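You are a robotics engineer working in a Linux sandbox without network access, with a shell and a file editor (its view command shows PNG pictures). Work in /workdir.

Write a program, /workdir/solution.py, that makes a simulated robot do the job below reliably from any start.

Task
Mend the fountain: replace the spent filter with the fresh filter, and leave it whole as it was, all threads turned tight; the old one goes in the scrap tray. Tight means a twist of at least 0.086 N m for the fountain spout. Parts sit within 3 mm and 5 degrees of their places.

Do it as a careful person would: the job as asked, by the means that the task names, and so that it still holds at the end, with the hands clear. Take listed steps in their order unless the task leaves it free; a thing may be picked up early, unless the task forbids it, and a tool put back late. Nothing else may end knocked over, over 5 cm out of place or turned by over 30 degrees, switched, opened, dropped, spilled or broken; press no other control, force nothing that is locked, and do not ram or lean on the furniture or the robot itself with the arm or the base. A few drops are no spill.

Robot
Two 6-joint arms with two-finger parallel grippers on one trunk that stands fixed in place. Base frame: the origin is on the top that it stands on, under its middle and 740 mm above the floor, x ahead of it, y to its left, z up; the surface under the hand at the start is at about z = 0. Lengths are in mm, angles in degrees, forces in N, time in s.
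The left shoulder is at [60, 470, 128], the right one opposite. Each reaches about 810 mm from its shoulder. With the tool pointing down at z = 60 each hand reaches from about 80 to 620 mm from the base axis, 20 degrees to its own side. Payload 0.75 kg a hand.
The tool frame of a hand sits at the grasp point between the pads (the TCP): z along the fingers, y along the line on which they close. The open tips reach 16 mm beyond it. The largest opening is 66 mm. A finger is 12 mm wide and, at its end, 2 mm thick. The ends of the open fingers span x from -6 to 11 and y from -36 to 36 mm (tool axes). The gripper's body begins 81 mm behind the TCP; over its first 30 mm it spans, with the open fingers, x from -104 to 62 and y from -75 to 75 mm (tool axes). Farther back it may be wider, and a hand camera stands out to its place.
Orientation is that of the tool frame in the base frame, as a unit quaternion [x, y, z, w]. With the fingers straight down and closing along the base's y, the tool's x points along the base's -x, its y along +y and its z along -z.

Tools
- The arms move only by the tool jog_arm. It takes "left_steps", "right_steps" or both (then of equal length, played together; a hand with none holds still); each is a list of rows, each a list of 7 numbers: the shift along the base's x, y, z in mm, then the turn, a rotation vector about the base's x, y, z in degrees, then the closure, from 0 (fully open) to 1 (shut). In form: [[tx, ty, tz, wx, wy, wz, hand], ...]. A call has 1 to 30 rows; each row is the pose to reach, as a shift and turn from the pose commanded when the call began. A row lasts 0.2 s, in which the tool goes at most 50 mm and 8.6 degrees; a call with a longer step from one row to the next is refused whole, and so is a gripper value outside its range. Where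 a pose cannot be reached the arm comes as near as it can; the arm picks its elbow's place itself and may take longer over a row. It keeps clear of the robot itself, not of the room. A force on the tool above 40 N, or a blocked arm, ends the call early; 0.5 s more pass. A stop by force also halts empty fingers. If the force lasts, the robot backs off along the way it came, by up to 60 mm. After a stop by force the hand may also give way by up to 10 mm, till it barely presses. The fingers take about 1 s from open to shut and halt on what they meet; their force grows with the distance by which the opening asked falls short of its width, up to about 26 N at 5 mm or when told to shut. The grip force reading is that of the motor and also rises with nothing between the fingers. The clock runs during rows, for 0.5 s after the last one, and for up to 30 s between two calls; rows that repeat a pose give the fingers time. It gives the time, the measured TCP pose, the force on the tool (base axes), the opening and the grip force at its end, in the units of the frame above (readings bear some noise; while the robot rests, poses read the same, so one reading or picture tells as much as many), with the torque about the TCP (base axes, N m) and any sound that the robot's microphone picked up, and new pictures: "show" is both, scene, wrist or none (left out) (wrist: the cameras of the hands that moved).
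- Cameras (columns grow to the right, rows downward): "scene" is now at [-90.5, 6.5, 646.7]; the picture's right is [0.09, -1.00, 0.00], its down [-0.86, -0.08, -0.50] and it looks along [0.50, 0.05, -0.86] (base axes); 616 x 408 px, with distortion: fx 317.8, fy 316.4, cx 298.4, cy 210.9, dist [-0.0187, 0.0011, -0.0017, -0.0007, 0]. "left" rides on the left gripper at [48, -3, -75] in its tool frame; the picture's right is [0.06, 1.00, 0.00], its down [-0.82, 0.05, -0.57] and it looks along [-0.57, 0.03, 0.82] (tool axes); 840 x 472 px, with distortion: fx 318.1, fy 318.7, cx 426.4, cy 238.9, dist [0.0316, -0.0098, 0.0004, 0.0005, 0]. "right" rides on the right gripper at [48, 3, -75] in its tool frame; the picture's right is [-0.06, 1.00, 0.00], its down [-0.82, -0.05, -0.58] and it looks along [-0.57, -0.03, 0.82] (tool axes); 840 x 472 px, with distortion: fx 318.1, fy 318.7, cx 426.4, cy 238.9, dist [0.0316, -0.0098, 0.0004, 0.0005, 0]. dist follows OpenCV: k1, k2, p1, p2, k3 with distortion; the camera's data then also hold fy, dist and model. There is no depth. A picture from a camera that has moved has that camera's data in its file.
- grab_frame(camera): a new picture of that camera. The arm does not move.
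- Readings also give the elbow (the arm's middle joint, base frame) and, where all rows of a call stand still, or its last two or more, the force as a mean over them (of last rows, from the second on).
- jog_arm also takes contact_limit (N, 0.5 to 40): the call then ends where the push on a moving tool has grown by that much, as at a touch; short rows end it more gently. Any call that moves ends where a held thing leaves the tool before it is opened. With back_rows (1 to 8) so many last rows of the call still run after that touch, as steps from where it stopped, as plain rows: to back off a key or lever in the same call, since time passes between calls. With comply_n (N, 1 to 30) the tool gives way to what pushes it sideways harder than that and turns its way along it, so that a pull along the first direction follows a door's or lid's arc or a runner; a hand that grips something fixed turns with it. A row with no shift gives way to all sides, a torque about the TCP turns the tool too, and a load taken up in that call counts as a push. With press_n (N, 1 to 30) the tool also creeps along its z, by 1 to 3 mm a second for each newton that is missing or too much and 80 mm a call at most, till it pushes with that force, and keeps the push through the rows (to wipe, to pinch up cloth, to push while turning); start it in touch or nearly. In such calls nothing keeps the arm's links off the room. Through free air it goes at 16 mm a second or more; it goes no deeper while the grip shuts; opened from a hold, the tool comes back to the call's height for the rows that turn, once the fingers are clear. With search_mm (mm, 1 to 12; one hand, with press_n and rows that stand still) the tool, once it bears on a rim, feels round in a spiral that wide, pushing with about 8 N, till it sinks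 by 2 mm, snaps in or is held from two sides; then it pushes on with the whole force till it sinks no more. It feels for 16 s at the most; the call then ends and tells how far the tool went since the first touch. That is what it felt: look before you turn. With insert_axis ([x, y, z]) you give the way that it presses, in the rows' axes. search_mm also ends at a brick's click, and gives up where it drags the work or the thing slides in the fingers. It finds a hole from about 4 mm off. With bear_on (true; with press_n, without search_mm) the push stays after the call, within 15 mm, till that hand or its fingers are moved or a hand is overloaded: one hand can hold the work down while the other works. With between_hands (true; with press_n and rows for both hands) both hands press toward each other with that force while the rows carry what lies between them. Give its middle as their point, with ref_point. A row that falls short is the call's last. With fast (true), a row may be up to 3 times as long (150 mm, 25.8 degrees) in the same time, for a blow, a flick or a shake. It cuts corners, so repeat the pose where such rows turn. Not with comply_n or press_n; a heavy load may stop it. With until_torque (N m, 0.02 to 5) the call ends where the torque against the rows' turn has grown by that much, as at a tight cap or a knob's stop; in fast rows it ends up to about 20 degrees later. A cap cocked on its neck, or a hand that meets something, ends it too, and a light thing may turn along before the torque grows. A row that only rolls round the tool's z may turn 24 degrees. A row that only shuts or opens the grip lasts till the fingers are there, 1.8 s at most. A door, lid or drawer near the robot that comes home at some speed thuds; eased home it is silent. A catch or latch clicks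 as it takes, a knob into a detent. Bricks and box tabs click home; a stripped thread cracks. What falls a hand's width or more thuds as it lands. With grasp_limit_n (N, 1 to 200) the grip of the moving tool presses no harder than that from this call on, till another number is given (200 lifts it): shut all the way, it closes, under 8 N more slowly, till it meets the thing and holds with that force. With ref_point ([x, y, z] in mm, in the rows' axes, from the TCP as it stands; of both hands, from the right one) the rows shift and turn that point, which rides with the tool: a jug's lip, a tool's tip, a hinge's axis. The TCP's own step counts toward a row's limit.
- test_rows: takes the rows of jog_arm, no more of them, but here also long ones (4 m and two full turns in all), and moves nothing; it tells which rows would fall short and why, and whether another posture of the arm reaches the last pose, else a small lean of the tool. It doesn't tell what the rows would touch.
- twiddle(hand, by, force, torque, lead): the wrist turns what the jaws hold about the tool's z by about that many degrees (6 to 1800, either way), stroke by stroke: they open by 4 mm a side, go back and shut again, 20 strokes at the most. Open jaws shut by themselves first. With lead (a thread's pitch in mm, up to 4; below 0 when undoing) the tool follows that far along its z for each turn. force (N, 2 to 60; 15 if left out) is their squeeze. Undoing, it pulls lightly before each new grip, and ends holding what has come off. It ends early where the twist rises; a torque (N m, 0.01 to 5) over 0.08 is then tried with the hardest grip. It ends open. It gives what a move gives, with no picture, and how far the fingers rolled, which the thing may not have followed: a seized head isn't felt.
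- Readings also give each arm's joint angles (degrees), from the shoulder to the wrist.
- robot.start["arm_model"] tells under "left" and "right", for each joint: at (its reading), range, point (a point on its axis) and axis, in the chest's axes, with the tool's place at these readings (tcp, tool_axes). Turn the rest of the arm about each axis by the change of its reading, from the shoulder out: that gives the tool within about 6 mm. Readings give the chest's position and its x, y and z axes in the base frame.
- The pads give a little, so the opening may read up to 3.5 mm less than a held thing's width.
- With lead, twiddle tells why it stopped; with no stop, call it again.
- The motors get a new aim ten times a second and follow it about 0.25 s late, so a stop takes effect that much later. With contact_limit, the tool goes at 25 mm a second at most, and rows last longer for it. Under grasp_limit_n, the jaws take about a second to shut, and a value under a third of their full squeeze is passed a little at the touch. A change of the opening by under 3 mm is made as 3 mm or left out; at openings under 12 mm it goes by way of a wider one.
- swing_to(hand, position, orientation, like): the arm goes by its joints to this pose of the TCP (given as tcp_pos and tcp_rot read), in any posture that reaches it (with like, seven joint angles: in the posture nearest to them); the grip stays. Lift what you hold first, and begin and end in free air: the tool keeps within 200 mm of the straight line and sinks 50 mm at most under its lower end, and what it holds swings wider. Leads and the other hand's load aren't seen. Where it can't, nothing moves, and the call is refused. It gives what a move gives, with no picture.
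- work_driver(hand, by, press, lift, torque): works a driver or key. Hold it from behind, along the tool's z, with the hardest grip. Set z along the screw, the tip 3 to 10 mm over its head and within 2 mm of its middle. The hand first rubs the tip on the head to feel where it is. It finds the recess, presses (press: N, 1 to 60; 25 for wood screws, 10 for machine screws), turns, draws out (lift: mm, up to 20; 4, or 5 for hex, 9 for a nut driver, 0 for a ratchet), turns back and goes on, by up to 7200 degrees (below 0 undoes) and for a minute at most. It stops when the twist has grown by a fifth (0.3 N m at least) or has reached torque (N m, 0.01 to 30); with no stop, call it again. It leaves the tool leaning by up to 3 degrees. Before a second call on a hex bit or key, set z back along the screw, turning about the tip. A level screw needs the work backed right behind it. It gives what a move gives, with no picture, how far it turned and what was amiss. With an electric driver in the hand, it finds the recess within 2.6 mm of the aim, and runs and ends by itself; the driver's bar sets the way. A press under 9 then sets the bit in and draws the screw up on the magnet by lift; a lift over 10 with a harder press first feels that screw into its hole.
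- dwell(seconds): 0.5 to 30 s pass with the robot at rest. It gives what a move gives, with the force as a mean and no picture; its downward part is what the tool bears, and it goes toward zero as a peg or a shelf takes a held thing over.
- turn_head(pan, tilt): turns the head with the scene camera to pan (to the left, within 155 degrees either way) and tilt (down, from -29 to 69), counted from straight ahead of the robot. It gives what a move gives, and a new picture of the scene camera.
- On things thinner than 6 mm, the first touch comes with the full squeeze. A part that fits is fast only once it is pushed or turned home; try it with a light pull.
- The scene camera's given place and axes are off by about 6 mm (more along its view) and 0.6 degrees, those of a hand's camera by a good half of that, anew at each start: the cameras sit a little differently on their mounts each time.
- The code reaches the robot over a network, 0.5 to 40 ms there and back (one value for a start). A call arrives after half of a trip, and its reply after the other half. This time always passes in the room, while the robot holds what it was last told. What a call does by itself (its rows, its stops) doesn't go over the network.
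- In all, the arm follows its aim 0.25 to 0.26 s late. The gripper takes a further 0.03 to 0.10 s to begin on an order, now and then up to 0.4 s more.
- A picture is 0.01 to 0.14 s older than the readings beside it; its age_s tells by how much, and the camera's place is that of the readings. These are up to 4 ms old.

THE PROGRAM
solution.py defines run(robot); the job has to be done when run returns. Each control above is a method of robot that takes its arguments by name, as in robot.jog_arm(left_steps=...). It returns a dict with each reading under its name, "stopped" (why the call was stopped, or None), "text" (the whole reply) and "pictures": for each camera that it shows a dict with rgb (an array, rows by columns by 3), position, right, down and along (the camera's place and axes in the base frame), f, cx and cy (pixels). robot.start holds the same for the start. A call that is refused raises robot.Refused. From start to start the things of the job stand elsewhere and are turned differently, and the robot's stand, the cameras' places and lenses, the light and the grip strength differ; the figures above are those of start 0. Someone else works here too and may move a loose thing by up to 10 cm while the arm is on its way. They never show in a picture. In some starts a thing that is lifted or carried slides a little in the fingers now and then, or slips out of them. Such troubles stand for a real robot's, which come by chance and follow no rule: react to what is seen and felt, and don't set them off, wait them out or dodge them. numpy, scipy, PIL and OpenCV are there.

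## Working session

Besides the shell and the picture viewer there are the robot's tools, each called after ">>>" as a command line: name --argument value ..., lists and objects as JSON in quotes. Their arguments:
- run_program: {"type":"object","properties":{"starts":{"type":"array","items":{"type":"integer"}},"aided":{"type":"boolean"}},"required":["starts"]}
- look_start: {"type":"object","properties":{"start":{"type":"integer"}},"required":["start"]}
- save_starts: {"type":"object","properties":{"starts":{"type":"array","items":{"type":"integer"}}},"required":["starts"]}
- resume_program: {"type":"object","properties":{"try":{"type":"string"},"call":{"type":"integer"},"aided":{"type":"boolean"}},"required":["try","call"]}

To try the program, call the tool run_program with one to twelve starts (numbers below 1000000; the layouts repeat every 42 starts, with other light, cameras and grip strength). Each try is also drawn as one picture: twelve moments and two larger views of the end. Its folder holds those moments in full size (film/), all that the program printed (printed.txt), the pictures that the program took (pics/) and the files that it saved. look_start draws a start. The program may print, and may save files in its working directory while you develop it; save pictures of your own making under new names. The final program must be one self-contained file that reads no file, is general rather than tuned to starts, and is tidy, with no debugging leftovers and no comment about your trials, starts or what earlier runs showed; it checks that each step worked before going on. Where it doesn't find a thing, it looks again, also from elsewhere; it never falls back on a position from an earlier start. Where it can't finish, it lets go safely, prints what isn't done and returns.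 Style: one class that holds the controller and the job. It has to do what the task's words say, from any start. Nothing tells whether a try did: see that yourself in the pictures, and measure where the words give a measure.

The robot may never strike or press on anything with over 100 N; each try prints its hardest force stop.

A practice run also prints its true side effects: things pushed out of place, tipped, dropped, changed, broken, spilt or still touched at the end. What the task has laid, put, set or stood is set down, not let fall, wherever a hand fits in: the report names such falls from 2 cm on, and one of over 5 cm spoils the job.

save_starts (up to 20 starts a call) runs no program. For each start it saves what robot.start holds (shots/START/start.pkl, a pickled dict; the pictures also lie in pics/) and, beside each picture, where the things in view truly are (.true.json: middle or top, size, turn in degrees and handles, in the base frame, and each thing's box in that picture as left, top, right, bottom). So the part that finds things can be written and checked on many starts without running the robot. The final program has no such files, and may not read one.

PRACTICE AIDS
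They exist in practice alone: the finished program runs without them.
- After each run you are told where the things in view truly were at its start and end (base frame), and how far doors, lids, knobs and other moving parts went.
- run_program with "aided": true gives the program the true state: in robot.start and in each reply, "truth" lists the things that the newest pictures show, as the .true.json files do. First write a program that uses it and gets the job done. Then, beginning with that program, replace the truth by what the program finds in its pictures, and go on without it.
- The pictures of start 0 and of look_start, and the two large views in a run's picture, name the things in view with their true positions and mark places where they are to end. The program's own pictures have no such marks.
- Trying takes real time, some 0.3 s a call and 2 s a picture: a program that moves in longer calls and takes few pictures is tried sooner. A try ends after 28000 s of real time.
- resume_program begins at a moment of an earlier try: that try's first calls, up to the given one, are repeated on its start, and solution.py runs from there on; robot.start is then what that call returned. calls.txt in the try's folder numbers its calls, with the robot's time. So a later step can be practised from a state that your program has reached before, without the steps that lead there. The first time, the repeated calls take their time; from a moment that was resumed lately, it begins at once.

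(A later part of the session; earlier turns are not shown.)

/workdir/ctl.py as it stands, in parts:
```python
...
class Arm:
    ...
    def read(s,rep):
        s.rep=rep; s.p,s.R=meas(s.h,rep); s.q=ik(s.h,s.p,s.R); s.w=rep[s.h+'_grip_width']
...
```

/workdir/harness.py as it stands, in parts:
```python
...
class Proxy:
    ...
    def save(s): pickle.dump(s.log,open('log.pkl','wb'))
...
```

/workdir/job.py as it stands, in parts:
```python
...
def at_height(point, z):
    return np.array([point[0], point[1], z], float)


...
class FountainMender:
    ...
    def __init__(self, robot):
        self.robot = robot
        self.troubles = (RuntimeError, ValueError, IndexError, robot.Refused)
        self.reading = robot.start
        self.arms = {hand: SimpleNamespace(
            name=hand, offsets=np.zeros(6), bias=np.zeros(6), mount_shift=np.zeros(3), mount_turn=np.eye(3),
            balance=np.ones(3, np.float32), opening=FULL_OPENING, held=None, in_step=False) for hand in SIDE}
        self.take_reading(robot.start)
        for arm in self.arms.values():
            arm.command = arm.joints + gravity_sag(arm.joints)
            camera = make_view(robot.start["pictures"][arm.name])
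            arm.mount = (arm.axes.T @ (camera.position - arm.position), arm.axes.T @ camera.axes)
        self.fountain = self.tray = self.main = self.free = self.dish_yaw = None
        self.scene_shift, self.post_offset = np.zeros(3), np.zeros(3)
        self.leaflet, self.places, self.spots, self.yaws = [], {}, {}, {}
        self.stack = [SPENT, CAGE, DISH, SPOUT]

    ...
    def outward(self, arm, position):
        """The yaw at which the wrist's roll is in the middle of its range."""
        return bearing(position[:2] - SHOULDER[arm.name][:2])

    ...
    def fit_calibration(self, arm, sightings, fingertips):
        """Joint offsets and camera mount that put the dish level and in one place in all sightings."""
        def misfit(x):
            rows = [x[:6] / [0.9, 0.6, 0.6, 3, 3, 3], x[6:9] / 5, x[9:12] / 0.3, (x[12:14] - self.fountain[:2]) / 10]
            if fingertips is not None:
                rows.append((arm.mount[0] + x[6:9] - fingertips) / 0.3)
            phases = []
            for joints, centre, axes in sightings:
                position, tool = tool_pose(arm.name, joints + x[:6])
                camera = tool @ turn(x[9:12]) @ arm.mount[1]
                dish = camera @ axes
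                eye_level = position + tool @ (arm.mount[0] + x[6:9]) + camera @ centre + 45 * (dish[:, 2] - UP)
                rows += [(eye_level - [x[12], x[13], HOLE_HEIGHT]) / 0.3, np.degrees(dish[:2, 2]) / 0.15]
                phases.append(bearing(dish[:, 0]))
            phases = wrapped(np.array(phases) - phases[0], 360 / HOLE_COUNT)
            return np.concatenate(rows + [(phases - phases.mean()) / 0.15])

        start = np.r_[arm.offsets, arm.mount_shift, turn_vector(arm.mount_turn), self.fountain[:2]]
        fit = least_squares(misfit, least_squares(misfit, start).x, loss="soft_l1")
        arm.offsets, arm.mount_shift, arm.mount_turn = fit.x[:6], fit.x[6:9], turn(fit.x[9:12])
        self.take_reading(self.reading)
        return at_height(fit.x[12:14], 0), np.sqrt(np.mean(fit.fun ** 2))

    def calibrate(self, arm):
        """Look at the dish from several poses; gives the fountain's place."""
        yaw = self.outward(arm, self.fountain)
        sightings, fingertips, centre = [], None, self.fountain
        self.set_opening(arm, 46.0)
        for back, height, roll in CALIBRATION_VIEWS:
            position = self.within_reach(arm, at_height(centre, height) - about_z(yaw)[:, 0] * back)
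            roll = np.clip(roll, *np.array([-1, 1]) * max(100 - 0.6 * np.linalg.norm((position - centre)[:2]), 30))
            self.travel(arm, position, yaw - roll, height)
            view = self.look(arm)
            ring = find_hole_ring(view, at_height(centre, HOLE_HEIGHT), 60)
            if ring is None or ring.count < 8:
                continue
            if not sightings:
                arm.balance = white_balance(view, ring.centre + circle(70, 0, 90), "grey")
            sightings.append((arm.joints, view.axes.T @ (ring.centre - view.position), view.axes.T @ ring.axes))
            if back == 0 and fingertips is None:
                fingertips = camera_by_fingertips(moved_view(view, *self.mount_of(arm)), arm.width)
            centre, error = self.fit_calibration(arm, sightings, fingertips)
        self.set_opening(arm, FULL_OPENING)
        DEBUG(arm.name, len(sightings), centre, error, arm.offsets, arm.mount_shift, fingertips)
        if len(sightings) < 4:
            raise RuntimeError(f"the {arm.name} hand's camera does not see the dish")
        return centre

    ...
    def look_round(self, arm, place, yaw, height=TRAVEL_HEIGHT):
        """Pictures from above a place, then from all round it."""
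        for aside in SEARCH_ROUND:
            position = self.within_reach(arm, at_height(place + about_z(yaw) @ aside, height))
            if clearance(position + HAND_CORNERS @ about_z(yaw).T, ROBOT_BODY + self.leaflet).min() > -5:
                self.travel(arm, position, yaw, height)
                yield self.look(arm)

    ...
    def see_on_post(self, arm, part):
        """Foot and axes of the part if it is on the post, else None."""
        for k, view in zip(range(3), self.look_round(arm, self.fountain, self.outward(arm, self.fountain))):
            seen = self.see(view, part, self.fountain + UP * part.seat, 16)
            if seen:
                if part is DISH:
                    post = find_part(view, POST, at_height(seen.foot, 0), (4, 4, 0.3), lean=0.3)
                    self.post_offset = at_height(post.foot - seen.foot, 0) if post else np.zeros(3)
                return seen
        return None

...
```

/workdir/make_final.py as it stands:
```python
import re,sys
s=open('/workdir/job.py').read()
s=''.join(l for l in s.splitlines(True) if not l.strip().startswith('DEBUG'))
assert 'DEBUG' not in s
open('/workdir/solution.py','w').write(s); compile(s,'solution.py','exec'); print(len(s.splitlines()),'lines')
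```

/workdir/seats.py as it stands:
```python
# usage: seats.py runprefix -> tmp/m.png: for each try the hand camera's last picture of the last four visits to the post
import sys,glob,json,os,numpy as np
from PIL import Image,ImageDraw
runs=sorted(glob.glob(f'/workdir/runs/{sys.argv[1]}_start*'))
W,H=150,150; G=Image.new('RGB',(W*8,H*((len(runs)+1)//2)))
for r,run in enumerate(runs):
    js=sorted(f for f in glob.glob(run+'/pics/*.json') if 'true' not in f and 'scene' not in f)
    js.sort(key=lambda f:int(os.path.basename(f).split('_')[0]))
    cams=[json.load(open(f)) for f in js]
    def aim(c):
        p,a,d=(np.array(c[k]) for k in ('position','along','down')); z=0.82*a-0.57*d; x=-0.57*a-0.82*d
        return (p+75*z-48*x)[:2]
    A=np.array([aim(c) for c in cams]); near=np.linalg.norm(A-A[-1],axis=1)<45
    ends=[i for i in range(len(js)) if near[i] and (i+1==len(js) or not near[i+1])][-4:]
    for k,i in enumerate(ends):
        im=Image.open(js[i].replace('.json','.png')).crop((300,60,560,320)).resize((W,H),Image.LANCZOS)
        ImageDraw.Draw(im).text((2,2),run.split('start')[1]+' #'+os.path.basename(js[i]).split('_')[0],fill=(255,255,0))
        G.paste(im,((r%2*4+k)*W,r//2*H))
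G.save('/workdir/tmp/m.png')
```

>>> run_program --starts '[143,144,145,146,147,148,149,150,151,152,153,154]'

```text
start 143: the program ran to its end; ended at 609 s after 426 calls; force stops 0; side effects: none; picture: runs/049_start143/film.png
truly, at the start (base frame, mm): fountain basin middle [195.0, -1.0, 61.0], turned -78.0 degrees; fresh filter middle [414.0, -143.0, 15.0], turned -143.0 degrees; drinking dish middle [195.0, -1.0, 97.0], turned -78.0 degrees; fountain spout middle [195.0, -1.0, 128.0], turned -78.0 degrees; scrap top [316.0, 253.0, 4.0], turned -57.0 degrees; scrap tray middle [316.0, 253.0, 18.0], turned -57.0 degrees; leaflet middle [582.0, 96.0, 133.0], turned -88.0 degrees
truly, at the end (base frame, mm): fountain basin middle [194.0, -2.0, 61.0], turned -77.0 degrees; drinking dish middle [194.0, -1.0, 97.0], turned -77.0 degrees; fountain spout middle [194.0, -2.0, 128.0], turned 33.0 degrees; spent filter middle [317.0, 252.0, 19.0], turned 30.0 degrees; scrap top [316.0, 253.0, 4.0], turned -57.0 degrees; scrap tray middle [316.0, 253.0, 18.0], turned -57.0 degrees
The spout is tightened with 0.22 N m.
The fountain is whole again with the fresh filter; the spent one is in the tray.

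start 144: the program ran to its end; ended at 644 s after 444 calls; force stops 0; side effects: none; picture: runs/049_start144/film.png
truly, at the start (base frame, mm): fountain basin middle [181.0, -39.0, 61.0], turned -103.0 degrees; fresh filter middle [296.0, -299.0, 15.0], turned -57.0 degrees; drinking dish middle [181.0, -39.0, 97.0], turned -103.0 degrees; fountain spout middle [181.0, -39.0, 128.0], turned -103.0 degrees; scrap top [327.0, 297.0, 4.0], turned -68.0 degrees; leaflet middle [507.0, -79.0, 133.0], turned -78.0 degrees; scrap tray middle [327.0, 297.0, 18.0], turned -68.0 degrees
truly, at the end (base frame, mm): fountain basin middle [181.0, -39.0, 61.0], turned -103.0 degrees; drinking dish middle [181.0, -39.0, 97.0], turned -103.0 degrees; fountain spout middle [181.0, -39.0, 128.0], turned 9.0 degrees; spent filter middle [329.0, 298.0, 19.0], turned -6.0 degrees; scrap top [327.0, 297.0, 4.0], turned -68.0 degrees; scrap tray middle [327.0, 297.0, 18.0], turned -68.0 degrees
Starting again with the fresh filter: it is no longer where it was.
The spout is tightened with 0.25 N m.
The fountain is whole again with the fresh filter; the spent one is in the tray.

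start 145: the program ran to its end; ended at 602 s after 419 calls; force stops 0; side effects: none; picture: runs/049_start145/film.png
truly, at the start (base frame, mm): fountain basin middle [227.0, -18.0, 61.0], turned -94.0 degrees; fresh filter middle [342.0, -226.0, 15.0], turned 14.0 degrees; drinking dish middle [227.0, -18.0, 97.0], turned -94.0 degrees; fountain spout middle [227.0, -18.0, 128.0], turned -94.0 degrees; scrap top [268.0, 349.0, 4.0], turned -57.0 degrees; leaflet middle [567.0, -92.0, 133.0], turned -102.0 degrees; scrap tray middle [268.0, 349.0, 18.0], turned -57.0 degrees
truly, at the end (base frame, mm): fountain basin middle [226.0, -19.0, 61.0], turned -93.0 degrees; fresh filter middle [226.0, -19.0, 55.0], turned 44.0 degrees; drinking dish middle [226.0, -19.0, 97.0], turned -93.0 degrees; fountain spout middle [226.0, -19.0, 128.0], turned 16.0 degrees; spent filter middle [270.0, 349.0, 19.0], turned 13.0 degrees; scrap top [268.0, 349.0, 4.0], turned -57.0 degrees; scrap tray middle [268.0, 349.0, 18.0], turned -57.0 degrees
The spout is tightened with 0.19 N m.
The fountain is whole again with the fresh filter; the spent one is in the tray.

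start 146: the program ran to its end; ended at 676 s after 471 calls; force stops 0; side effects: none; picture: runs/049_start146/film.png
truly, at the start (base frame, mm): fountain basin middle [282.0, -112.0, 61.0], turned -97.0 degrees; fresh filter middle [109.0, -148.0, 15.0], turned 144.0 degrees; drinking dish middle [282.0, -112.0, 97.0], turned -97.0 degrees; fountain spout middle [282.0, -112.0, 128.0], turned -97.0 degrees; scrap top [280.0, 264.0, 4.0], turned -99.0 degrees; leaflet middle [533.0, -132.0, 133.0], turned -88.0 degrees; scrap tray middle [280.0, 264.0, 18.0], turned -99.0 degrees
truly, at the end (base frame, mm): fountain basin middle [282.0, -113.0, 61.0], turned -98.0 degrees; fresh filter middle [282.0, -113.0, 55.0], turned 149.0 degrees; drinking dish middle [283.0, -113.0, 97.0], turned -98.0 degrees; fountain spout middle [282.0, -113.0, 128.0], turned 14.0 degrees; spent filter middle [281.0, 262.0, 19.0], turned -171.0 degrees; scrap top [280.0, 264.0, 4.0], turned -99.0 degrees; scrap tray middle [280.0, 264.0, 18.0], turned -99.0 degrees; leaflet middle [533.0, -132.0, 133.0], turned -88.0 degrees
Starting again with the spent filter: it is no longer where it was.
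The spout is tightened with 0.22 N m.
The fountain is whole again with the fresh filter; the spent one is in the tray.

start 147: the program ran to its end; ended at 615 s after 438 calls; force stops 0; side effects: none; picture: runs/049_start147/film.png
truly, at the start (base frame, mm): fountain basin middle [214.0, -150.0, 61.0], turned -95.0 degrees; fresh filter middle [184.0, -350.0, 15.0], turned -86.0 degrees; drinking dish middle [214.0, -150.0, 97.0], turned -95.0 degrees; fountain spout middle [214.0, -150.0, 128.0], turned -95.0 degrees; scrap top [259.0, 253.0, 4.0], turned -105.0 degrees; leaflet middle [465.0, -184.0, 133.0], turned -96.0 degrees; scrap tray middle [259.0, 253.0, 18.0], turned -105.0 degrees
truly, at the end (base frame, mm): fountain basin middle [212.0, -148.0, 61.0], turned -94.0 degrees; drinking dish middle [212.0, -148.0, 97.0], turned -94.0 degrees; fountain spout middle [212.0, -148.0, 128.0], turned 17.0 degrees; spent filter middle [262.0, 253.0, 19.0], turned -174.0 degrees; scrap top [259.0, 253.0, 4.0], turned -105.0 degrees; scrap tray middle [259.0, 253.0, 18.0], turned -105.0 degrees; leaflet middle [465.0, -184.0, 133.0], turned -96.0 degrees
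The spout is tightened with 0.23 N m.
The fountain is whole again with the fresh filter; the spent one is in the tray.

start 148: the program ran to its end; ended at 685 s after 480 calls; force stops 0; side effects: none; picture: runs/049_start148/film.png
truly, at the start (base frame, mm): fountain basin middle [346.0, 23.0, 61.0], turned -98.0 degrees; fresh filter middle [263.0, -249.0, 15.0], turned -171.0 degrees; drinking dish middle [346.0, 23.0, 97.0], turned -98.0 degrees; fountain spout middle [346.0, 23.0, 128.0], turned -98.0 degrees; scrap top [212.0, 268.0, 4.0], turned -70.0 degrees; scrap tray middle [212.0, 268.0, 18.0], turned -70.0 degrees; leaflet middle [584.0, 122.0, 133.0], turned -89.0 degrees
truly, at the end (base frame, mm): fountain basin middle [347.0, 25.0, 61.0], turned -97.0 degrees; drinking dish middle [346.0, 25.0, 97.0], turned -96.0 degrees; fountain spout middle [347.0, 25.0, 128.0], turned 13.0 degrees; spent filter middle [211.0, 272.0, 19.0], turned -21.0 degrees; scrap top [212.0, 268.0, 4.0], turned -70.0 degrees; scrap tray middle [212.0, 268.0, 18.0], turned -70.0 degrees
Starting again with the fresh filter: the fresh filter is not in the fingers.
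The spout is tightened with 0.19 N m.
The fountain is whole again with the fresh filter; the spent one is in the tray.

start 149: the program ran to its end; ended at 640 s after 445 calls; force stops 0; side effects: none; picture: runs/049_start149/film.png
truly, at the start (base frame, mm): fountain basin middle [231.0, -2.0, 61.0], turned -72.0 degrees; fresh filter middle [306.0, -204.0, 15.0], turned -88.0 degrees; drinking dish middle [231.0, -2.0, 97.0], turned -72.0 degrees; fountain spout middle [231.0, -2.0, 128.0], turned -72.0 degrees; scrap top [227.0, 295.0, 4.0], turned -88.0 degrees; leaflet middle [518.0, 2.0, 133.0], turned -91.0 degrees; scrap tray middle [227.0, 295.0, 18.0], turned -88.0 degrees
truly, at the end (base frame, mm): fountain basin middle [234.0, -5.0, 61.0], turned -75.0 degrees; filter cage middle [234.0, -5.0, 58.0], turned -78.0 degrees; drinking dish middle [233.0, -6.0, 97.0], turned -75.0 degrees; fountain spout middle [234.0, -5.0, 128.0], turned 32.0 degrees; spent filter middle [226.0, 293.0, 19.0], turned -2.0 degrees; scrap top [227.0, 295.0, 4.0], turned -88.0 degrees; scrap tray middle [227.0, 295.0, 18.0], turned -88.0 degrees
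The spout is tightened with 0.24 N m.
The fountain is whole again with the fresh filter; the spent one is in the tray.

start 150: the program ran to its end; ended at 601 s after 423 calls; force stops 0; side effects: none; picture: runs/049_start150/film.png
truly, at the start (base frame, mm): fountain basin middle [228.0, -47.0, 61.0], turned -143.0 degrees; fresh filter middle [298.0, -262.0, 15.0], turned 77.0 degrees; drinking dish middle [228.0, -47.0, 97.0], turned -143.0 degrees; fountain spout middle [228.0, -47.0, 128.0], turned -143.0 degrees; scrap top [262.0, 219.0, 4.0], turned -111.0 degrees; leaflet middle [513.0, -47.0, 133.0], turned -95.0 degrees; scrap tray middle [262.0, 219.0, 18.0], turned -111.0 degrees
truly, at the end (base frame, mm): fountain basin middle [224.0, -48.0, 61.0], turned -140.0 degrees; drinking dish middle [224.0, -47.0, 97.0], turned -140.0 degrees; fountain spout middle [224.0, -48.0, 128.0], turned -29.0 degrees; spent filter middle [262.0, 219.0, 19.0], turned -92.0 degrees; scrap top [262.0, 219.0, 4.0], turned -111.0 degrees; scrap tray middle [262.0, 219.0, 18.0], turned -111.0 degrees
The spout is tightened with 0.22 N m.
The fountain is whole again with the fresh filter; the spent one is in the tray.

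start 151: the program ran to its end; ended at 622 s after 438 calls; force stops 0; side effects: none; picture: runs/049_start151/film.png
truly, at the start (base frame, mm): fountain basin middle [257.0, 33.0, 61.0], turned -78.0 degrees; fresh filter middle [311.0, -186.0, 15.0], turned 4.0 degrees; drinking dish middle [257.0, 33.0, 97.0], turned -78.0 degrees; fountain spout middle [257.0, 33.0, 128.0], turned -78.0 degrees; scrap top [258.0, 259.0, 4.0], turned -106.0 degrees; scrap tray middle [258.0, 259.0, 18.0], turned -106.0 degrees; leaflet middle [544.0, -59.0, 133.0], turned -94.0 degrees
truly, at the end (base frame, mm): fountain basin middle [257.0, 35.0, 61.0], turned -77.0 degrees; drinking dish middle [257.0, 34.0, 97.0], turned -78.0 degrees; fountain spout middle [257.0, 35.0, 128.0], turned 34.0 degrees; spent filter middle [260.0, 258.0, 19.0], turned -30.0 degrees; scrap top [258.0, 259.0, 4.0], turned -106.0 degrees; scrap tray middle [258.0, 259.0, 18.0], turned -106.0 degrees
The spout is tightened with 0.22 N m.
The fountain is whole again with the fresh filter; the spent one is in the tray.

start 152: the program ran to its end; ended at 737 s after 523 calls; force stops 0; side effects: none; picture: runs/049_start152/film.png
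truly, at the start (base frame, mm): fountain basin middle [334.0, -31.0, 61.0], turned -99.0 degrees; fresh filter middle [347.0, -269.0, 15.0], turned -110.0 degrees; drinking dish middle [334.0, -31.0, 97.0], turned -99.0 degrees; fountain spout middle [334.0, -31.0, 128.0], turned -99.0 degrees; scrap top [393.0, 261.0, 4.0], turned -89.0 degrees; leaflet middle [583.0, 106.0, 133.0], turned -86.0 degrees; scrap tray middle [393.0, 261.0, 18.0], turned -89.0 degrees
truly, at the end (base frame, mm): fountain basin middle [334.0, -33.0, 61.0], turned -100.0 degrees; filter cage middle [335.0, -33.0, 58.0], turned -100.0 degrees; drinking dish middle [335.0, -32.0, 97.0], turned -100.0 degrees; fountain spout middle [334.0, -33.0, 128.0], turned -109.0 degrees; spent filter middle [393.0, 259.0, 19.0], turned -151.0 degrees; scrap top [393.0, 261.0, 4.0], turned -89.0 degrees; scrap tray middle [393.0, 261.0, 18.0], turned -89.0 degrees
The spout is tightened with 0.22 N m.
The fountain is whole again with the fresh filter; the spent one is in the tray.

start 153: the program ran to its end; ended at 586 s after 418 calls; force stops 0; side effects: none; picture: runs/049_start153/film.png
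truly, at the start (base frame, mm): fountain basin middle [284.0, 25.0, 61.0], turned -155.0 degrees; fresh filter middle [385.0, -313.0, 15.0], turned -155.0 degrees; drinking dish middle [284.0, 25.0, 97.0], turned -155.0 degrees; fountain spout middle [284.0, 25.0, 128.0], turned -155.0 degrees; scrap top [419.0, 362.0, 4.0], turned -76.0 degrees; leaflet middle [561.0, -101.0, 133.0], turned -90.0 degrees; scrap tray middle [419.0, 362.0, 18.0], turned -76.0 degrees
truly, at the end (base frame, mm): fountain basin middle [284.0, 27.0, 61.0], turned -154.0 degrees; drinking dish middle [283.0, 27.0, 97.0], turned -154.0 degrees; fountain spout middle [284.0, 27.0, 128.0], turned -44.0 degrees; spent filter middle [418.0, 362.0, 19.0], turned -81.0 degrees; scrap top [419.0, 362.0, 4.0], turned -76.0 degrees; scrap tray middle [419.0, 362.0, 18.0], turned -76.0 degrees
The spout is tightened with 0.18 N m.
The fountain is whole again with the fresh filter; the spent one is in the tray.

start 154: the program ran to its end; ended at 636 s after 445 calls; force stops 0; side effects: none; picture: runs/049_start154/film.png
truly, at the start (base frame, mm): fountain basin middle [318.0, -35.0, 61.0], turned -126.0 degrees; fresh filter middle [308.0, -242.0, 15.0], turned 137.0 degrees; drinking dish middle [318.0, -35.0, 97.0], turned -126.0 degrees; fountain spout middle [318.0, -35.0, 128.0], turned -126.0 degrees; scrap top [263.0, 226.0, 4.0], turned -63.0 degrees; leaflet middle [584.0, 103.0, 133.0], turned -88.0 degrees; scrap tray middle [263.0, 226.0, 18.0], turned -63.0 degrees
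truly, at the end (base frame, mm): fountain basin middle [316.0, -36.0, 61.0], turned -125.0 degrees; filter cage middle [317.0, -36.0, 58.0], turned -126.0 degrees; drinking dish middle [316.0, -36.0, 97.0], turned -125.0 degrees; fountain spout middle [316.0, -36.0, 128.0], turned -13.0 degrees; spent filter middle [265.0, 223.0, 19.0], turned -78.0 degrees; scrap top [263.0, 226.0, 4.0], turned -63.0 degrees; scrap tray middle [263.0, 226.0, 18.0], turned -63.0 degrees
The spout is tightened with 0.18 N m.
The fountain is whole again with the fresh filter; the spent one is in the tray.
```

```bash
cd /workdir; cmp solution.py tmp/solution_049.py && echo same; python seats.py 049; cp tmp/m.png tmp/seats49.png; python - <<'E'
import glob,os,json,numpy as np
from PIL import Image,ImageDraw
run='runs/049_start152'
fs=sorted(glob.glob(run+'/pics/*.png'),key=lambda f:int(os.path.basename(f).split('_')[0]))
def info(f):
    c=json.load(open(f[:-4]+'.json')); a,d=np.array(c['along']),np.array(c['down']); p=np.array(c['position']); z=0.82*a-0.57*d; x=-0.57*a-0.82*d
    t=p+75*z-48*x; return '%s %d,%d,%d y%d'%(os.path.basename(f).split('_')[0],*t,np.degrees(np.arctan2(-x[1],-x[0])))
sel=fs[24:36]+fs[-18:]
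G=Image.new('RGB',(6*210,5*118))
for k,f in enumerate(sel):
    im=Image.open(f).resize((210,118),Image.LANCZOS); ImageDraw.Draw(im).text((2,104),info(f),fill=(255,255,0)); G.paste(im,(k%6*210,k//6*118))
G.save('tmp/m.png')
E
awk '{print $2}' runs/049_start152/calls.txt | tail -1; grep -n grab_frame runs/049_start152/calls.txt | tail -9 | cut -d: -f2 | tr '\n' ';'; echo; grep -n grab_frame runs/049_start151/calls.txt | tail -9 | cut -d: -f2 | tr '\n' ';'
```

```text
same
736.6
419 616.8 s grab_frame;422 619.8 s grab_frame;426 624.1 s grab_frame;438 642.2 s grab_frame;442 646.3 s grab_frame;456 666.1 s grab_frame;468 682.6 s grab_frame;479 697.4 s grab_frame;522 732.9 s grab_frame;
331 498.6 s grab_frame;335 506.1 s grab_frame;346 519.7 s grab_frame;357 534.6 s grab_frame;361 539.0 s grab_frame;372 553.4 s grab_frame;387 573.1 s grab_frame;397 586.5 s grab_frame;437 618.6 s grab_frame;
```

View /workdir/tmp/m.png

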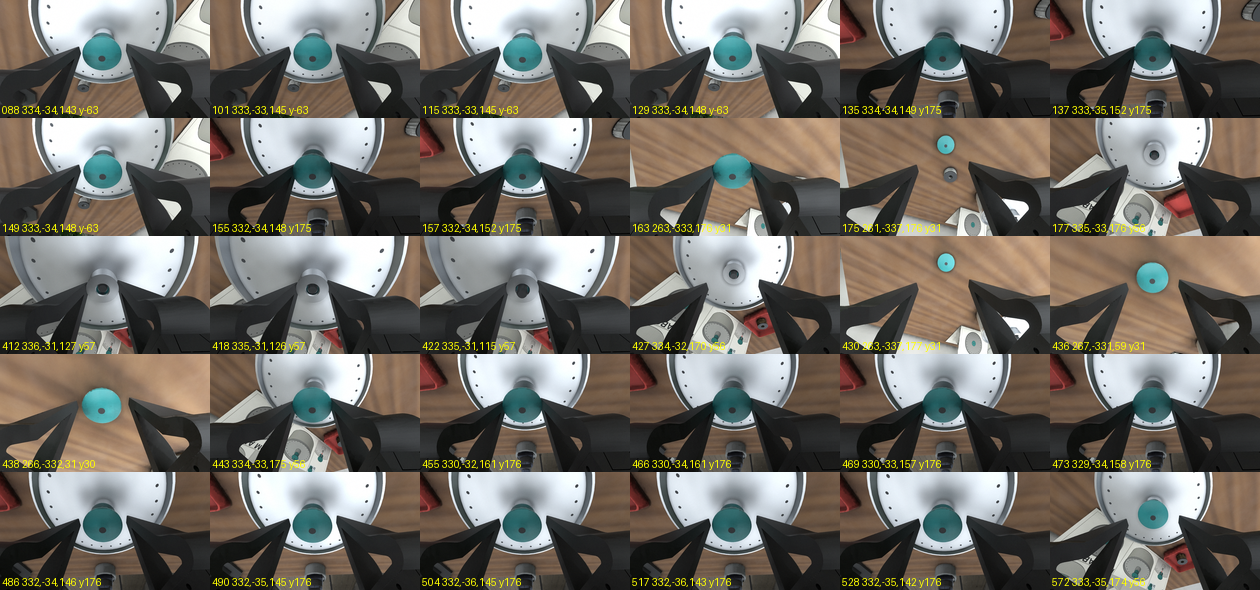

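View /workdir/tmp/seats49.png

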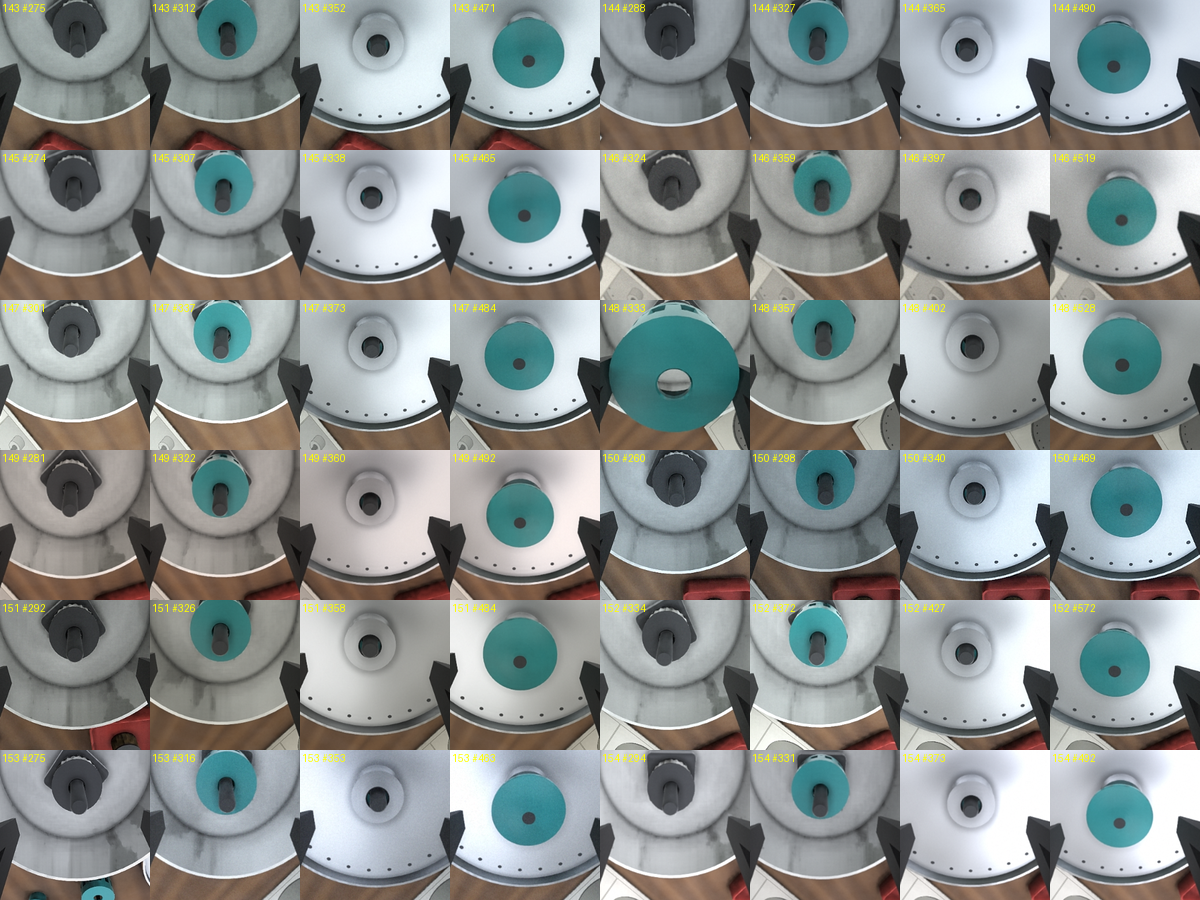

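```bash
cd /workdir && grep -nE "DEBUG|open\(|pickle|truth|TODO|trial|earlier|start [0-9]|import " solution.py; grep -n "^\s*#" solution.py | cut -c1-130; sed -n 108,122p solution.py; python - <<'E'
import ast
t=ast.parse(open('/workdir/solution.py').read())
for f in ast.walk(t):
    if isinstance(f,ast.FunctionDef):
        st={n.id for n in ast.walk(f) if isinstance(n,ast.Name) and isinstance(n.ctx,ast.Store)}|{a.arg for a in f.args.args}
        ld={n.id for n in ast.walk(f) if isinstance(n,ast.Name) and isinstance(n.ctx,ast.Load)}
        u=st-ld-{'_','self'}
        if u: print('unused in',f.name,u)
print([n.name for n in t.body if isinstance(n,ast.ClassDef)])
E
```

```text
7:from types import SimpleNamespace
9:import cv2
10:import numpy as np
11:from scipy.ndimage import map_coordinates
12:from scipy.optimize import least_squares
13:from scipy.spatial.transform import Rotation
27:# Corners of the open hand as it points down: ahead of the TCP, to its left and above it.
31:# The robot's own head pole and arm bases as upright cylinders: x, y, radius, top.
41:# Twists in N m: the most that the free thread and the wrist's friction take, and what tightening adds to that.
52:# From this brightness on, the edges of the white basin do not show.
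54:# Shares of red, green and blue in the mean brightness.
58:# The round parts. Heights count from a part's foot. "rims" are its circular edges as (radius, height,
59:# half), where half is the side that shows: 1 toward the camera, -1 away from it, 0 both. "face" is a
60:# circle on which it has its colour, "seat" the height of its foot in the whole fountain, "bore" the
61:# height at which its hole begins, "grip" that of the TCP, and "width" the opening of the fingers on it.
76:# The same parts when they have fallen over. "profile" is a part's outline as (radius, height), and "tilts"
77:# are the angles from upright at which it rests. The fingers take it at half its "height"; that point is
78:# "tipped" above the table when the leaning hand lets go. "holds" are the ways to take it: the hand's yaw
79:# from the part's axis, the hand's lean, the width in the fingers, and whether leaning ahead then rights it.
113:# Back from the fountain, height and roll of the tool.
116:# Where the tool goes to look for a thing: ahead of its last place and to the left.
120:# ---------------------------------------------------------------- geometry
187:# ---------------------------------------------------------------- cameras
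253:# ---------------------------------------------------------------- vision
576:    # ------------------------------------------------------------ moving
726:    # ------------------------------------------------------------ room
786:    # ------------------------------------------------------------ seeing
982:    # ------------------------------------------------------------ handling
1219:    # ------------------------------------------------------------ the thread
1291:    # ------------------------------------------------------------ the job
PARTS = (SPOUT, DISH, CAGE, SPENT, FRESH)
STEPS = ((SPOUT, "table"), (DISH, "table"), (CAGE, "table"), (SPENT, "tray"),
         (FRESH, "post"), (CAGE, "post"), (DISH, "post"), (SPOUT, "post"))

HEAD_VIEWS = ((0, 58), (-20, 62), (20, 62), (0, 48), (0, 69))
# Back from the fountain, height and roll of the tool.
CALIBRATION_VIEWS = ((30, 205, 0), (30, 200, 60), (30, 200, -60), (0, 190, 0), (0, 190, 100), (0, 190, -100),
                     (110, 200, -30), (110, 230, 30))
# Where the tool goes to look for a thing: ahead of its last place and to the left.
SEARCH_ROUND = np.array([(0, 0, 0), (-70, 0, 0), (-70, 80, 0), (-70, -80, 0), (60, 60, 0), (60, -60, 0)], float)


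# ---------------------------------------------------------------- geometry

def turn(vector):
unused in calibrate {'error'}
unused in see_on_post {'k'}
['FountainMender']
```

```bash
cd /workdir && python - <<'E'
s=open('job.py').read()
def rep(a,b):
    global s
    assert s.count(a)==1,(s.count(a),a)
    s=s.replace(a,b)
rep('''        return at_height(fit.x[12:14], 0), np.sqrt(np.mean(fit.fun ** 2))
''','''        return at_height(fit.x[12:14], 0)
''')
rep('''centre, error = self.fit_calibration''','''centre = self.fit_calibration''')
rep('''len(sightings), centre, error, arm.offsets''','''len(sightings), centre, arm.offsets''')
rep('''        """Joint offsets and camera mount that put the dish level and in one place in all sightings."""''',
    '''        """Set the joint offsets and camera mount that put the dish level and in one place; gives that place."""''')
rep('''        for k, view in zip(range(3), self.look_round(arm, self.fountain, self.outward(arm, self.fountain))):''',
    '''        for _, view in zip(range(3), self.look_round(arm, self.fountain, self.outward(arm, self.fountain))):''')
rep('''        self.reading = robot.start
        self.arms''','''        self.arms''')
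open('job.py','w').write(s)
E
awk 'length>120 && !/DEBUG/ {print FILENAME": "FNR": "length}' job.py; python make_final.py && python -c "import solution" && diff tmp/solution_049.py solution.py; cp job.py tmp/job_050.py; cp solution.py tmp/solution_050.py
```

```text
1384 lines
562d561
<         self.reading = robot.start
836c835
<         """Joint offsets and camera mount that put the dish level and in one place in all sightings."""
---
>         """Set the joint offsets and camera mount that put the dish level and in one place; gives that place."""
856c855
<         return at_height(fit.x[12:14], 0), np.sqrt(np.mean(fit.fun ** 2))
---
>         return at_height(fit.x[12:14], 0)
876c875
<             centre, error = self.fit_calibration(arm, sightings, fingertips)
---
>             centre = self.fit_calibration(arm, sightings, fingertips)
956c955
<         for k, view in zip(range(3), self.look_round(arm, self.fountain, self.outward(arm, self.fountain))):
---
>         for _, view in zip(range(3), self.look_round(arm, self.fountain, self.outward(arm, self.fountain))):
```

>>> run_program --starts '[155,156,157,158,159,160,161,162,163,164,165,166]'

```text
start 155: the program ran to its end; ended at 684 s after 470 calls; force stops 0; side effects: none; picture: runs/050_start155/film.png
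truly, at the start (base frame, mm): fountain basin middle [325.0, -56.0, 61.0], turned -58.0 degrees; fresh filter middle [411.0, -287.0, 15.0], turned 34.0 degrees; drinking dish middle [325.0, -56.0, 97.0], turned -58.0 degrees; fountain spout middle [325.0, -56.0, 128.0], turned -58.0 degrees; scrap top [251.0, 383.0, 4.0], turned -98.0 degrees; leaflet middle [584.0, -8.0, 133.0], turned -88.0 degrees; scrap tray middle [251.0, 383.0, 18.0], turned -98.0 degrees
truly, at the end (base frame, mm): fountain basin middle [322.0, -56.0, 61.0], turned -56.0 degrees; drinking dish middle [322.0, -56.0, 97.0], turned -56.0 degrees; fountain spout middle [322.0, -56.0, 128.0], turned 56.0 degrees; spent filter middle [252.0, 384.0, 19.0], turned -81.0 degrees; scrap top [251.0, 383.0, 4.0], turned -98.0 degrees; scrap tray middle [251.0, 383.0, 18.0], turned -98.0 degrees
Starting again with the spent filter: it is no longer where it was.
The spout is tightened with 0.25 N m.
The fountain is whole again with the fresh filter; the spent one is in the tray.

start 156: the program ran to its end; ended at 668 s after 473 calls; force stops 0; side effects: none; picture: runs/050_start156/film.png
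truly, at the start (base frame, mm): fountain basin middle [335.0, 32.0, 61.0], turned -54.0 degrees; fresh filter middle [415.0, -229.0, 15.0], turned 59.0 degrees; drinking dish middle [335.0, 32.0, 97.0], turned -54.0 degrees; fountain spout middle [335.0, 32.0, 128.0], turned -54.0 degrees; scrap top [428.0, 272.0, 4.0], turned -83.0 degrees; scrap tray middle [428.0, 272.0, 18.0], turned -83.0 degrees; leaflet middle [602.0, -45.0, 133.0], turned -91.0 degrees
truly, at the end (base frame, mm): fountain basin middle [335.0, 33.0, 61.0], turned -53.0 degrees; drinking dish middle [334.0, 33.0, 97.0], turned -53.0 degrees; fountain spout middle [335.0, 33.0, 128.0], turned -62.0 degrees; spent filter middle [428.0, 272.0, 19.0], turned 14.0 degrees; scrap top [428.0, 272.0, 4.0], turned -83.0 degrees; scrap tray middle [428.0, 272.0, 18.0], turned -83.0 degrees
The spout is tightened with 0.26 N m.
The fountain is whole again with the fresh filter; the spent one is in the tray.

start 157: the program ran to its end; ended at 695 s after 491 calls; force stops 0; side effects: none; picture: runs/050_start157/film.png
truly, at the start (base frame, mm): fountain basin middle [333.0, 71.0, 61.0], turned -83.0 degrees; fresh filter middle [327.0, -205.0, 15.0], turned -84.0 degrees; drinking dish middle [333.0, 71.0, 97.0], turned -83.0 degrees; fountain spout middle [333.0, 71.0, 128.0], turned -83.0 degrees; scrap top [254.0, 379.0, 4.0], turned -103.0 degrees; scrap tray middle [254.0, 379.0, 18.0], turned -103.0 degrees; leaflet middle [580.0, 70.0, 133.0], turned -88.0 degrees
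truly, at the end (base frame, mm): fountain basin middle [334.0, 73.0, 61.0], turned -82.0 degrees; drinking dish middle [333.0, 73.0, 97.0], turned -82.0 degrees; fountain spout middle [334.0, 73.0, 128.0], turned 29.0 degrees; spent filter middle [257.0, 376.0, 19.0], turned -37.0 degrees; scrap top [254.0, 378.0, 4.0], turned -103.0 degrees; scrap tray middle [254.0, 378.0, 18.0], turned -103.0 degrees
The spout is tightened with 0.23 N m.
The fountain is whole again with the fresh filter; the spent one is in the tray.

start 158: the program ran to its end; ended at 613 s after 424 calls; force stops 0; side effects: none; picture: runs/050_start158/film.png
truly, at the start (base frame, mm): fountain basin middle [243.0, 27.0, 61.0], turned -91.0 degrees; fresh filter middle [224.0, -245.0, 15.0], turned -7.0 degrees; drinking dish middle [243.0, 27.0, 97.0], turned -91.0 degrees; fountain spout middle [243.0, 27.0, 128.0], turned -91.0 degrees; scrap top [252.0, 286.0, 4.0], turned -123.0 degrees; scrap tray middle [252.0, 286.0, 18.0], turned -123.0 degrees; leaflet middle [596.0, -50.0, 133.0], turned -85.0 degrees
truly, at the end (base frame, mm): fountain basin middle [243.0, 29.0, 61.0], turned -90.0 degrees; drinking dish middle [243.0, 29.0, 97.0], turned -90.0 degrees; fountain spout middle [243.0, 29.0, 128.0], turned 22.0 degrees; spent filter middle [248.0, 287.0, 19.0], turned -57.0 degrees; scrap top [252.0, 286.0, 4.0], turned -123.0 degrees; scrap tray middle [252.0, 286.0, 18.0], turned -123.0 degrees
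The spout is tightened with 0.19 N m.
The fountain is whole again with the fresh filter; the spent one is in the tray.

start 159: the program ran to its end; ended at 630 s after 441 calls; force stops 0; side effects: none; picture: runs/050_start159/film.png
truly, at the start (base frame, mm): fountain basin middle [283.0, 32.0, 61.0], turned -137.0 degrees; fresh filter middle [258.0, -176.0, 15.0], turned 5.0 degrees; drinking dish middle [283.0, 32.0, 97.0], turned -137.0 degrees; fountain spout middle [283.0, 32.0, 128.0], turned -137.0 degrees; scrap top [379.0, 352.0, 4.0], turned -86.0 degrees; leaflet middle [548.0, -28.0, 133.0], turned -92.0 degrees; scrap tray middle [379.0, 352.0, 18.0], turned -86.0 degrees
truly, at the end (base frame, mm): fountain basin middle [283.0, 32.0, 61.0], turned -137.0 degrees; drinking dish middle [283.0, 32.0, 97.0], turned -137.0 degrees; fountain spout middle [283.0, 32.0, 128.0], turned -27.0 degrees; spent filter middle [382.0, 351.0, 19.0], turned -74.0 degrees; scrap top [379.0, 352.0, 4.0], turned -86.0 degrees; scrap tray middle [379.0, 352.0, 18.0], turned -86.0 degrees
The spout is tightened with 0.21 N m.
The fountain is whole again with the fresh filter; the spent one is in the tray.

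start 160: the program ran to its end; ended at 619 s after 432 calls; force stops 0; side effects: none; picture: runs/050_start160/film.png
truly, at the start (base frame, mm): fountain basin middle [260.0, 98.0, 61.0], turned -106.0 degrees; fresh filter middle [336.0, -324.0, 15.0], turned -35.0 degrees; drinking dish middle [260.0, 98.0, 97.0], turned -106.0 degrees; fountain spout middle [260.0, 98.0, 128.0], turned -106.0 degrees; scrap top [317.0, 367.0, 4.0], turned -75.0 degrees; scrap tray middle [317.0, 367.0, 18.0], turned -75.0 degrees; leaflet middle [554.0, 54.0, 133.0], turned -78.0 degrees
truly, at the end (base frame, mm): fountain basin middle [258.0, 101.0, 61.0], turned -109.0 degrees; drinking dish middle [258.0, 101.0, 97.0], turned -109.0 degrees; fountain spout middle [258.0, 101.0, 128.0], turned 2.0 degrees; spent filter middle [317.0, 366.0, 19.0], turned -30.0 degrees; scrap top [317.0, 367.0, 4.0], turned -75.0 degrees; scrap tray middle [317.0, 367.0, 18.0], turned -75.0 degrees
The spout is tightened with 0.23 N m.
The fountain is whole again with the fresh filter; the spent one is in the tray.

start 161: the program ran to its end; ended at 674 s after 472 calls; force stops 0; side effects: none; picture: runs/050_start161/film.png
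truly, at the start (base frame, mm): fountain basin middle [260.0, -47.0, 61.0], turned -147.0 degrees; fresh filter middle [287.0, -280.0, 15.0], turned -140.0 degrees; drinking dish middle [260.0, -47.0, 97.0], turned -147.0 degrees; fountain spout middle [260.0, -47.0, 128.0], turned -147.0 degrees; scrap top [207.0, 232.0, 4.0], turned -115.0 degrees; leaflet middle [535.0, -84.0, 133.0], turned -92.0 degrees; scrap tray middle [207.0, 232.0, 18.0], turned -115.0 degrees
truly, at the end (base frame, mm): fountain basin middle [252.0, -48.0, 61.0], turned -141.0 degrees; fresh filter middle [252.0, -48.0, 55.0], turned -114.0 degrees; filter cage middle [251.0, -49.0, 58.0], turned -142.0 degrees; drinking dish middle [251.0, -49.0, 97.0], turned -141.0 degrees; fountain spout middle [252.0, -48.0, 128.0], turned -32.0 degrees; spent filter middle [210.0, 232.0, 19.0], turned 151.0 degrees; scrap top [207.0, 232.0, 4.0], turned -115.0 degrees; scrap tray middle [207.0, 232.0, 18.0], turned -115.0 degrees
The spout is tightened with 0.24 N m.
The fountain is whole again with the fresh filter; the spent one is in the tray.

start 162: the program ran to its end; ended at 662 s after 452 calls; force stops 0; side effects: none; picture: runs/050_start162/film.png
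truly, at the start (base frame, mm): fountain basin middle [253.0, 52.0, 61.0], turned -148.0 degrees; fresh filter middle [282.0, -256.0, 15.0], turned 99.0 degrees; drinking dish middle [253.0, 52.0, 97.0], turned -148.0 degrees; fountain spout middle [253.0, 52.0, 128.0], turned -148.0 degrees; scrap top [306.0, 289.0, 4.0], turned -81.0 degrees; scrap tray middle [306.0, 289.0, 18.0], turned -81.0 degrees; leaflet middle [566.0, 100.0, 133.0], turned -101.0 degrees
truly, at the end (base frame, mm): fountain basin middle [253.0, 52.0, 61.0], turned -148.0 degrees; drinking dish middle [253.0, 53.0, 97.0], turned -148.0 degrees; fountain spout middle [253.0, 52.0, 128.0], turned -36.0 degrees; spent filter middle [306.0, 288.0, 19.0], turned -71.0 degrees; scrap top [306.0, 289.0, 4.0], turned -81.0 degrees; scrap tray middle [306.0, 289.0, 18.0], turned -81.0 degrees
The spout is tightened with 0.19 N m.
The fountain is whole again with the fresh filter; the spent one is in the tray.

start 163: the program ran to its end; ended at 646 s after 448 calls; force stops 0; side effects: none; picture: runs/050_start163/film.png
truly, at the start (base frame, mm): fountain basin middle [273.0, 59.0, 61.0], turned -98.0 degrees; fresh filter middle [97.0, -206.0, 15.0], turned -99.0 degrees; drinking dish middle [273.0, 59.0, 97.0], turned -98.0 degrees; fountain spout middle [273.0, 59.0, 128.0], turned -98.0 degrees; scrap top [267.0, 382.0, 4.0], turned -64.0 degrees; scrap tray middle [267.0, 382.0, 18.0], turned -64.0 degrees; leaflet middle [574.0, -66.0, 133.0], turned -81.0 degrees
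truly, at the end (base frame, mm): fountain basin middle [276.0, 63.0, 61.0], turned -94.0 degrees; drinking dish middle [277.0, 62.0, 97.0], turned -94.0 degrees; fountain spout middle [276.0, 63.0, 128.0], turned 14.0 degrees; spent filter middle [271.0, 380.0, 19.0], turned -10.0 degrees; scrap top [267.0, 382.0, 4.0], turned -64.0 degrees; scrap tray middle [267.0, 382.0, 18.0], turned -64.0 degrees
The spout is tightened with 0.22 N m.
The fountain is whole again with the fresh filter; the spent one is in the tray.

start 164: the program ran to its end; ended at 680 s after 467 calls; force stops 0; side effects: none; picture: runs/050_start164/film.png
truly, at the start (base frame, mm): fountain basin middle [207.0, 74.0, 61.0], turned -107.0 degrees; fresh filter middle [225.0, -337.0, 15.0], turned -60.0 degrees; drinking dish middle [207.0, 74.0, 97.0], turned -107.0 degrees; fountain spout middle [207.0, 74.0, 128.0], turned -107.0 degrees; scrap top [246.0, 315.0, 4.0], turned -75.0 degrees; leaflet middle [501.0, 23.0, 133.0], turned -82.0 degrees; scrap tray middle [246.0, 315.0, 18.0], turned -75.0 degrees
truly, at the end (base frame, mm): fountain basin middle [208.0, 75.0, 61.0], turned -106.0 degrees; drinking dish middle [207.0, 75.0, 97.0], turned -107.0 degrees; fountain spout middle [208.0, 75.0, 128.0], turned 4.0 degrees; spent filter middle [247.0, 314.0, 19.0], turned -28.0 degrees; scrap top [246.0, 315.0, 4.0], turned -75.0 degrees; scrap tray middle [246.0, 315.0, 18.0], turned -75.0 degrees
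The spout is tightened with 0.22 N m.
The fountain is whole again with the fresh filter; the spent one is in the tray.

start 165: the program ran to its end; ended at 658 s after 471 calls; force stops 0; side effects: none; picture: runs/050_start165/film.png
truly, at the start (base frame, mm): fountain basin middle [324.0, 50.0, 61.0], turned -93.0 degrees; fresh filter middle [167.0, -84.0, 15.0], turned 142.0 degrees; drinking dish middle [324.0, 50.0, 97.0], turned -93.0 degrees; fountain spout middle [324.0, 50.0, 128.0], turned -93.0 degrees; scrap top [218.0, 272.0, 4.0], turned -106.0 degrees; scrap tray middle [218.0, 272.0, 18.0], turned -106.0 degrees; leaflet middle [555.0, -80.0, 133.0], turned -87.0 degrees
truly, at the end (base frame, mm): fountain basin middle [326.0, 53.0, 61.0], turned -91.0 degrees; drinking dish middle [326.0, 53.0, 97.0], turned -96.0 degrees; fountain spout middle [326.0, 53.0, 128.0], turned 19.0 degrees; spent filter middle [220.0, 272.0, 19.0], turned -53.0 degrees; scrap top [218.0, 272.0, 4.0], turned -106.0 degrees; scrap tray middle [218.0, 272.0, 18.0], turned -106.0 degrees
The spout is tightened with 0.20 N m.
The fountain is whole again with the fresh filter; the spent one is in the tray.

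start 166: the program ran to its end; ended at 709 s after 482 calls; force stops 0; side effects: none; picture: runs/050_start166/film.png
truly, at the start (base frame, mm): fountain basin middle [232.0, 0.0, 61.0], turned -107.0 degrees; fresh filter middle [255.0, -215.0, 15.0], turned 83.0 degrees; drinking dish middle [232.0, 0.0, 97.0], turned -107.0 degrees; fountain spout middle [232.0, 0.0, 128.0], turned -107.0 degrees; scrap top [185.0, 305.0, 4.0], turned -63.0 degrees; leaflet middle [490.0, 53.0, 133.0], turned -89.0 degrees; scrap tray middle [185.0, 305.0, 18.0], turned -63.0 degrees
truly, at the end (base frame, mm): fountain basin middle [234.0, 2.0, 61.0], turned -105.0 degrees; drinking dish middle [234.0, 1.0, 97.0], turned -106.0 degrees; fountain spout middle [234.0, 2.0, 128.0], turned 4.0 degrees; spent filter middle [187.0, 304.0, 19.0], turned -14.0 degrees; scrap top [185.0, 304.0, 4.0], turned -63.0 degrees; scrap tray middle [185.0, 304.0, 18.0], turned -63.0 degrees
Starting again with the fresh filter: it is no longer where it was.
The spout is tightened with 0.27 N m.
The fountain is whole again with the fresh filter; the spent one is in the tray.
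```

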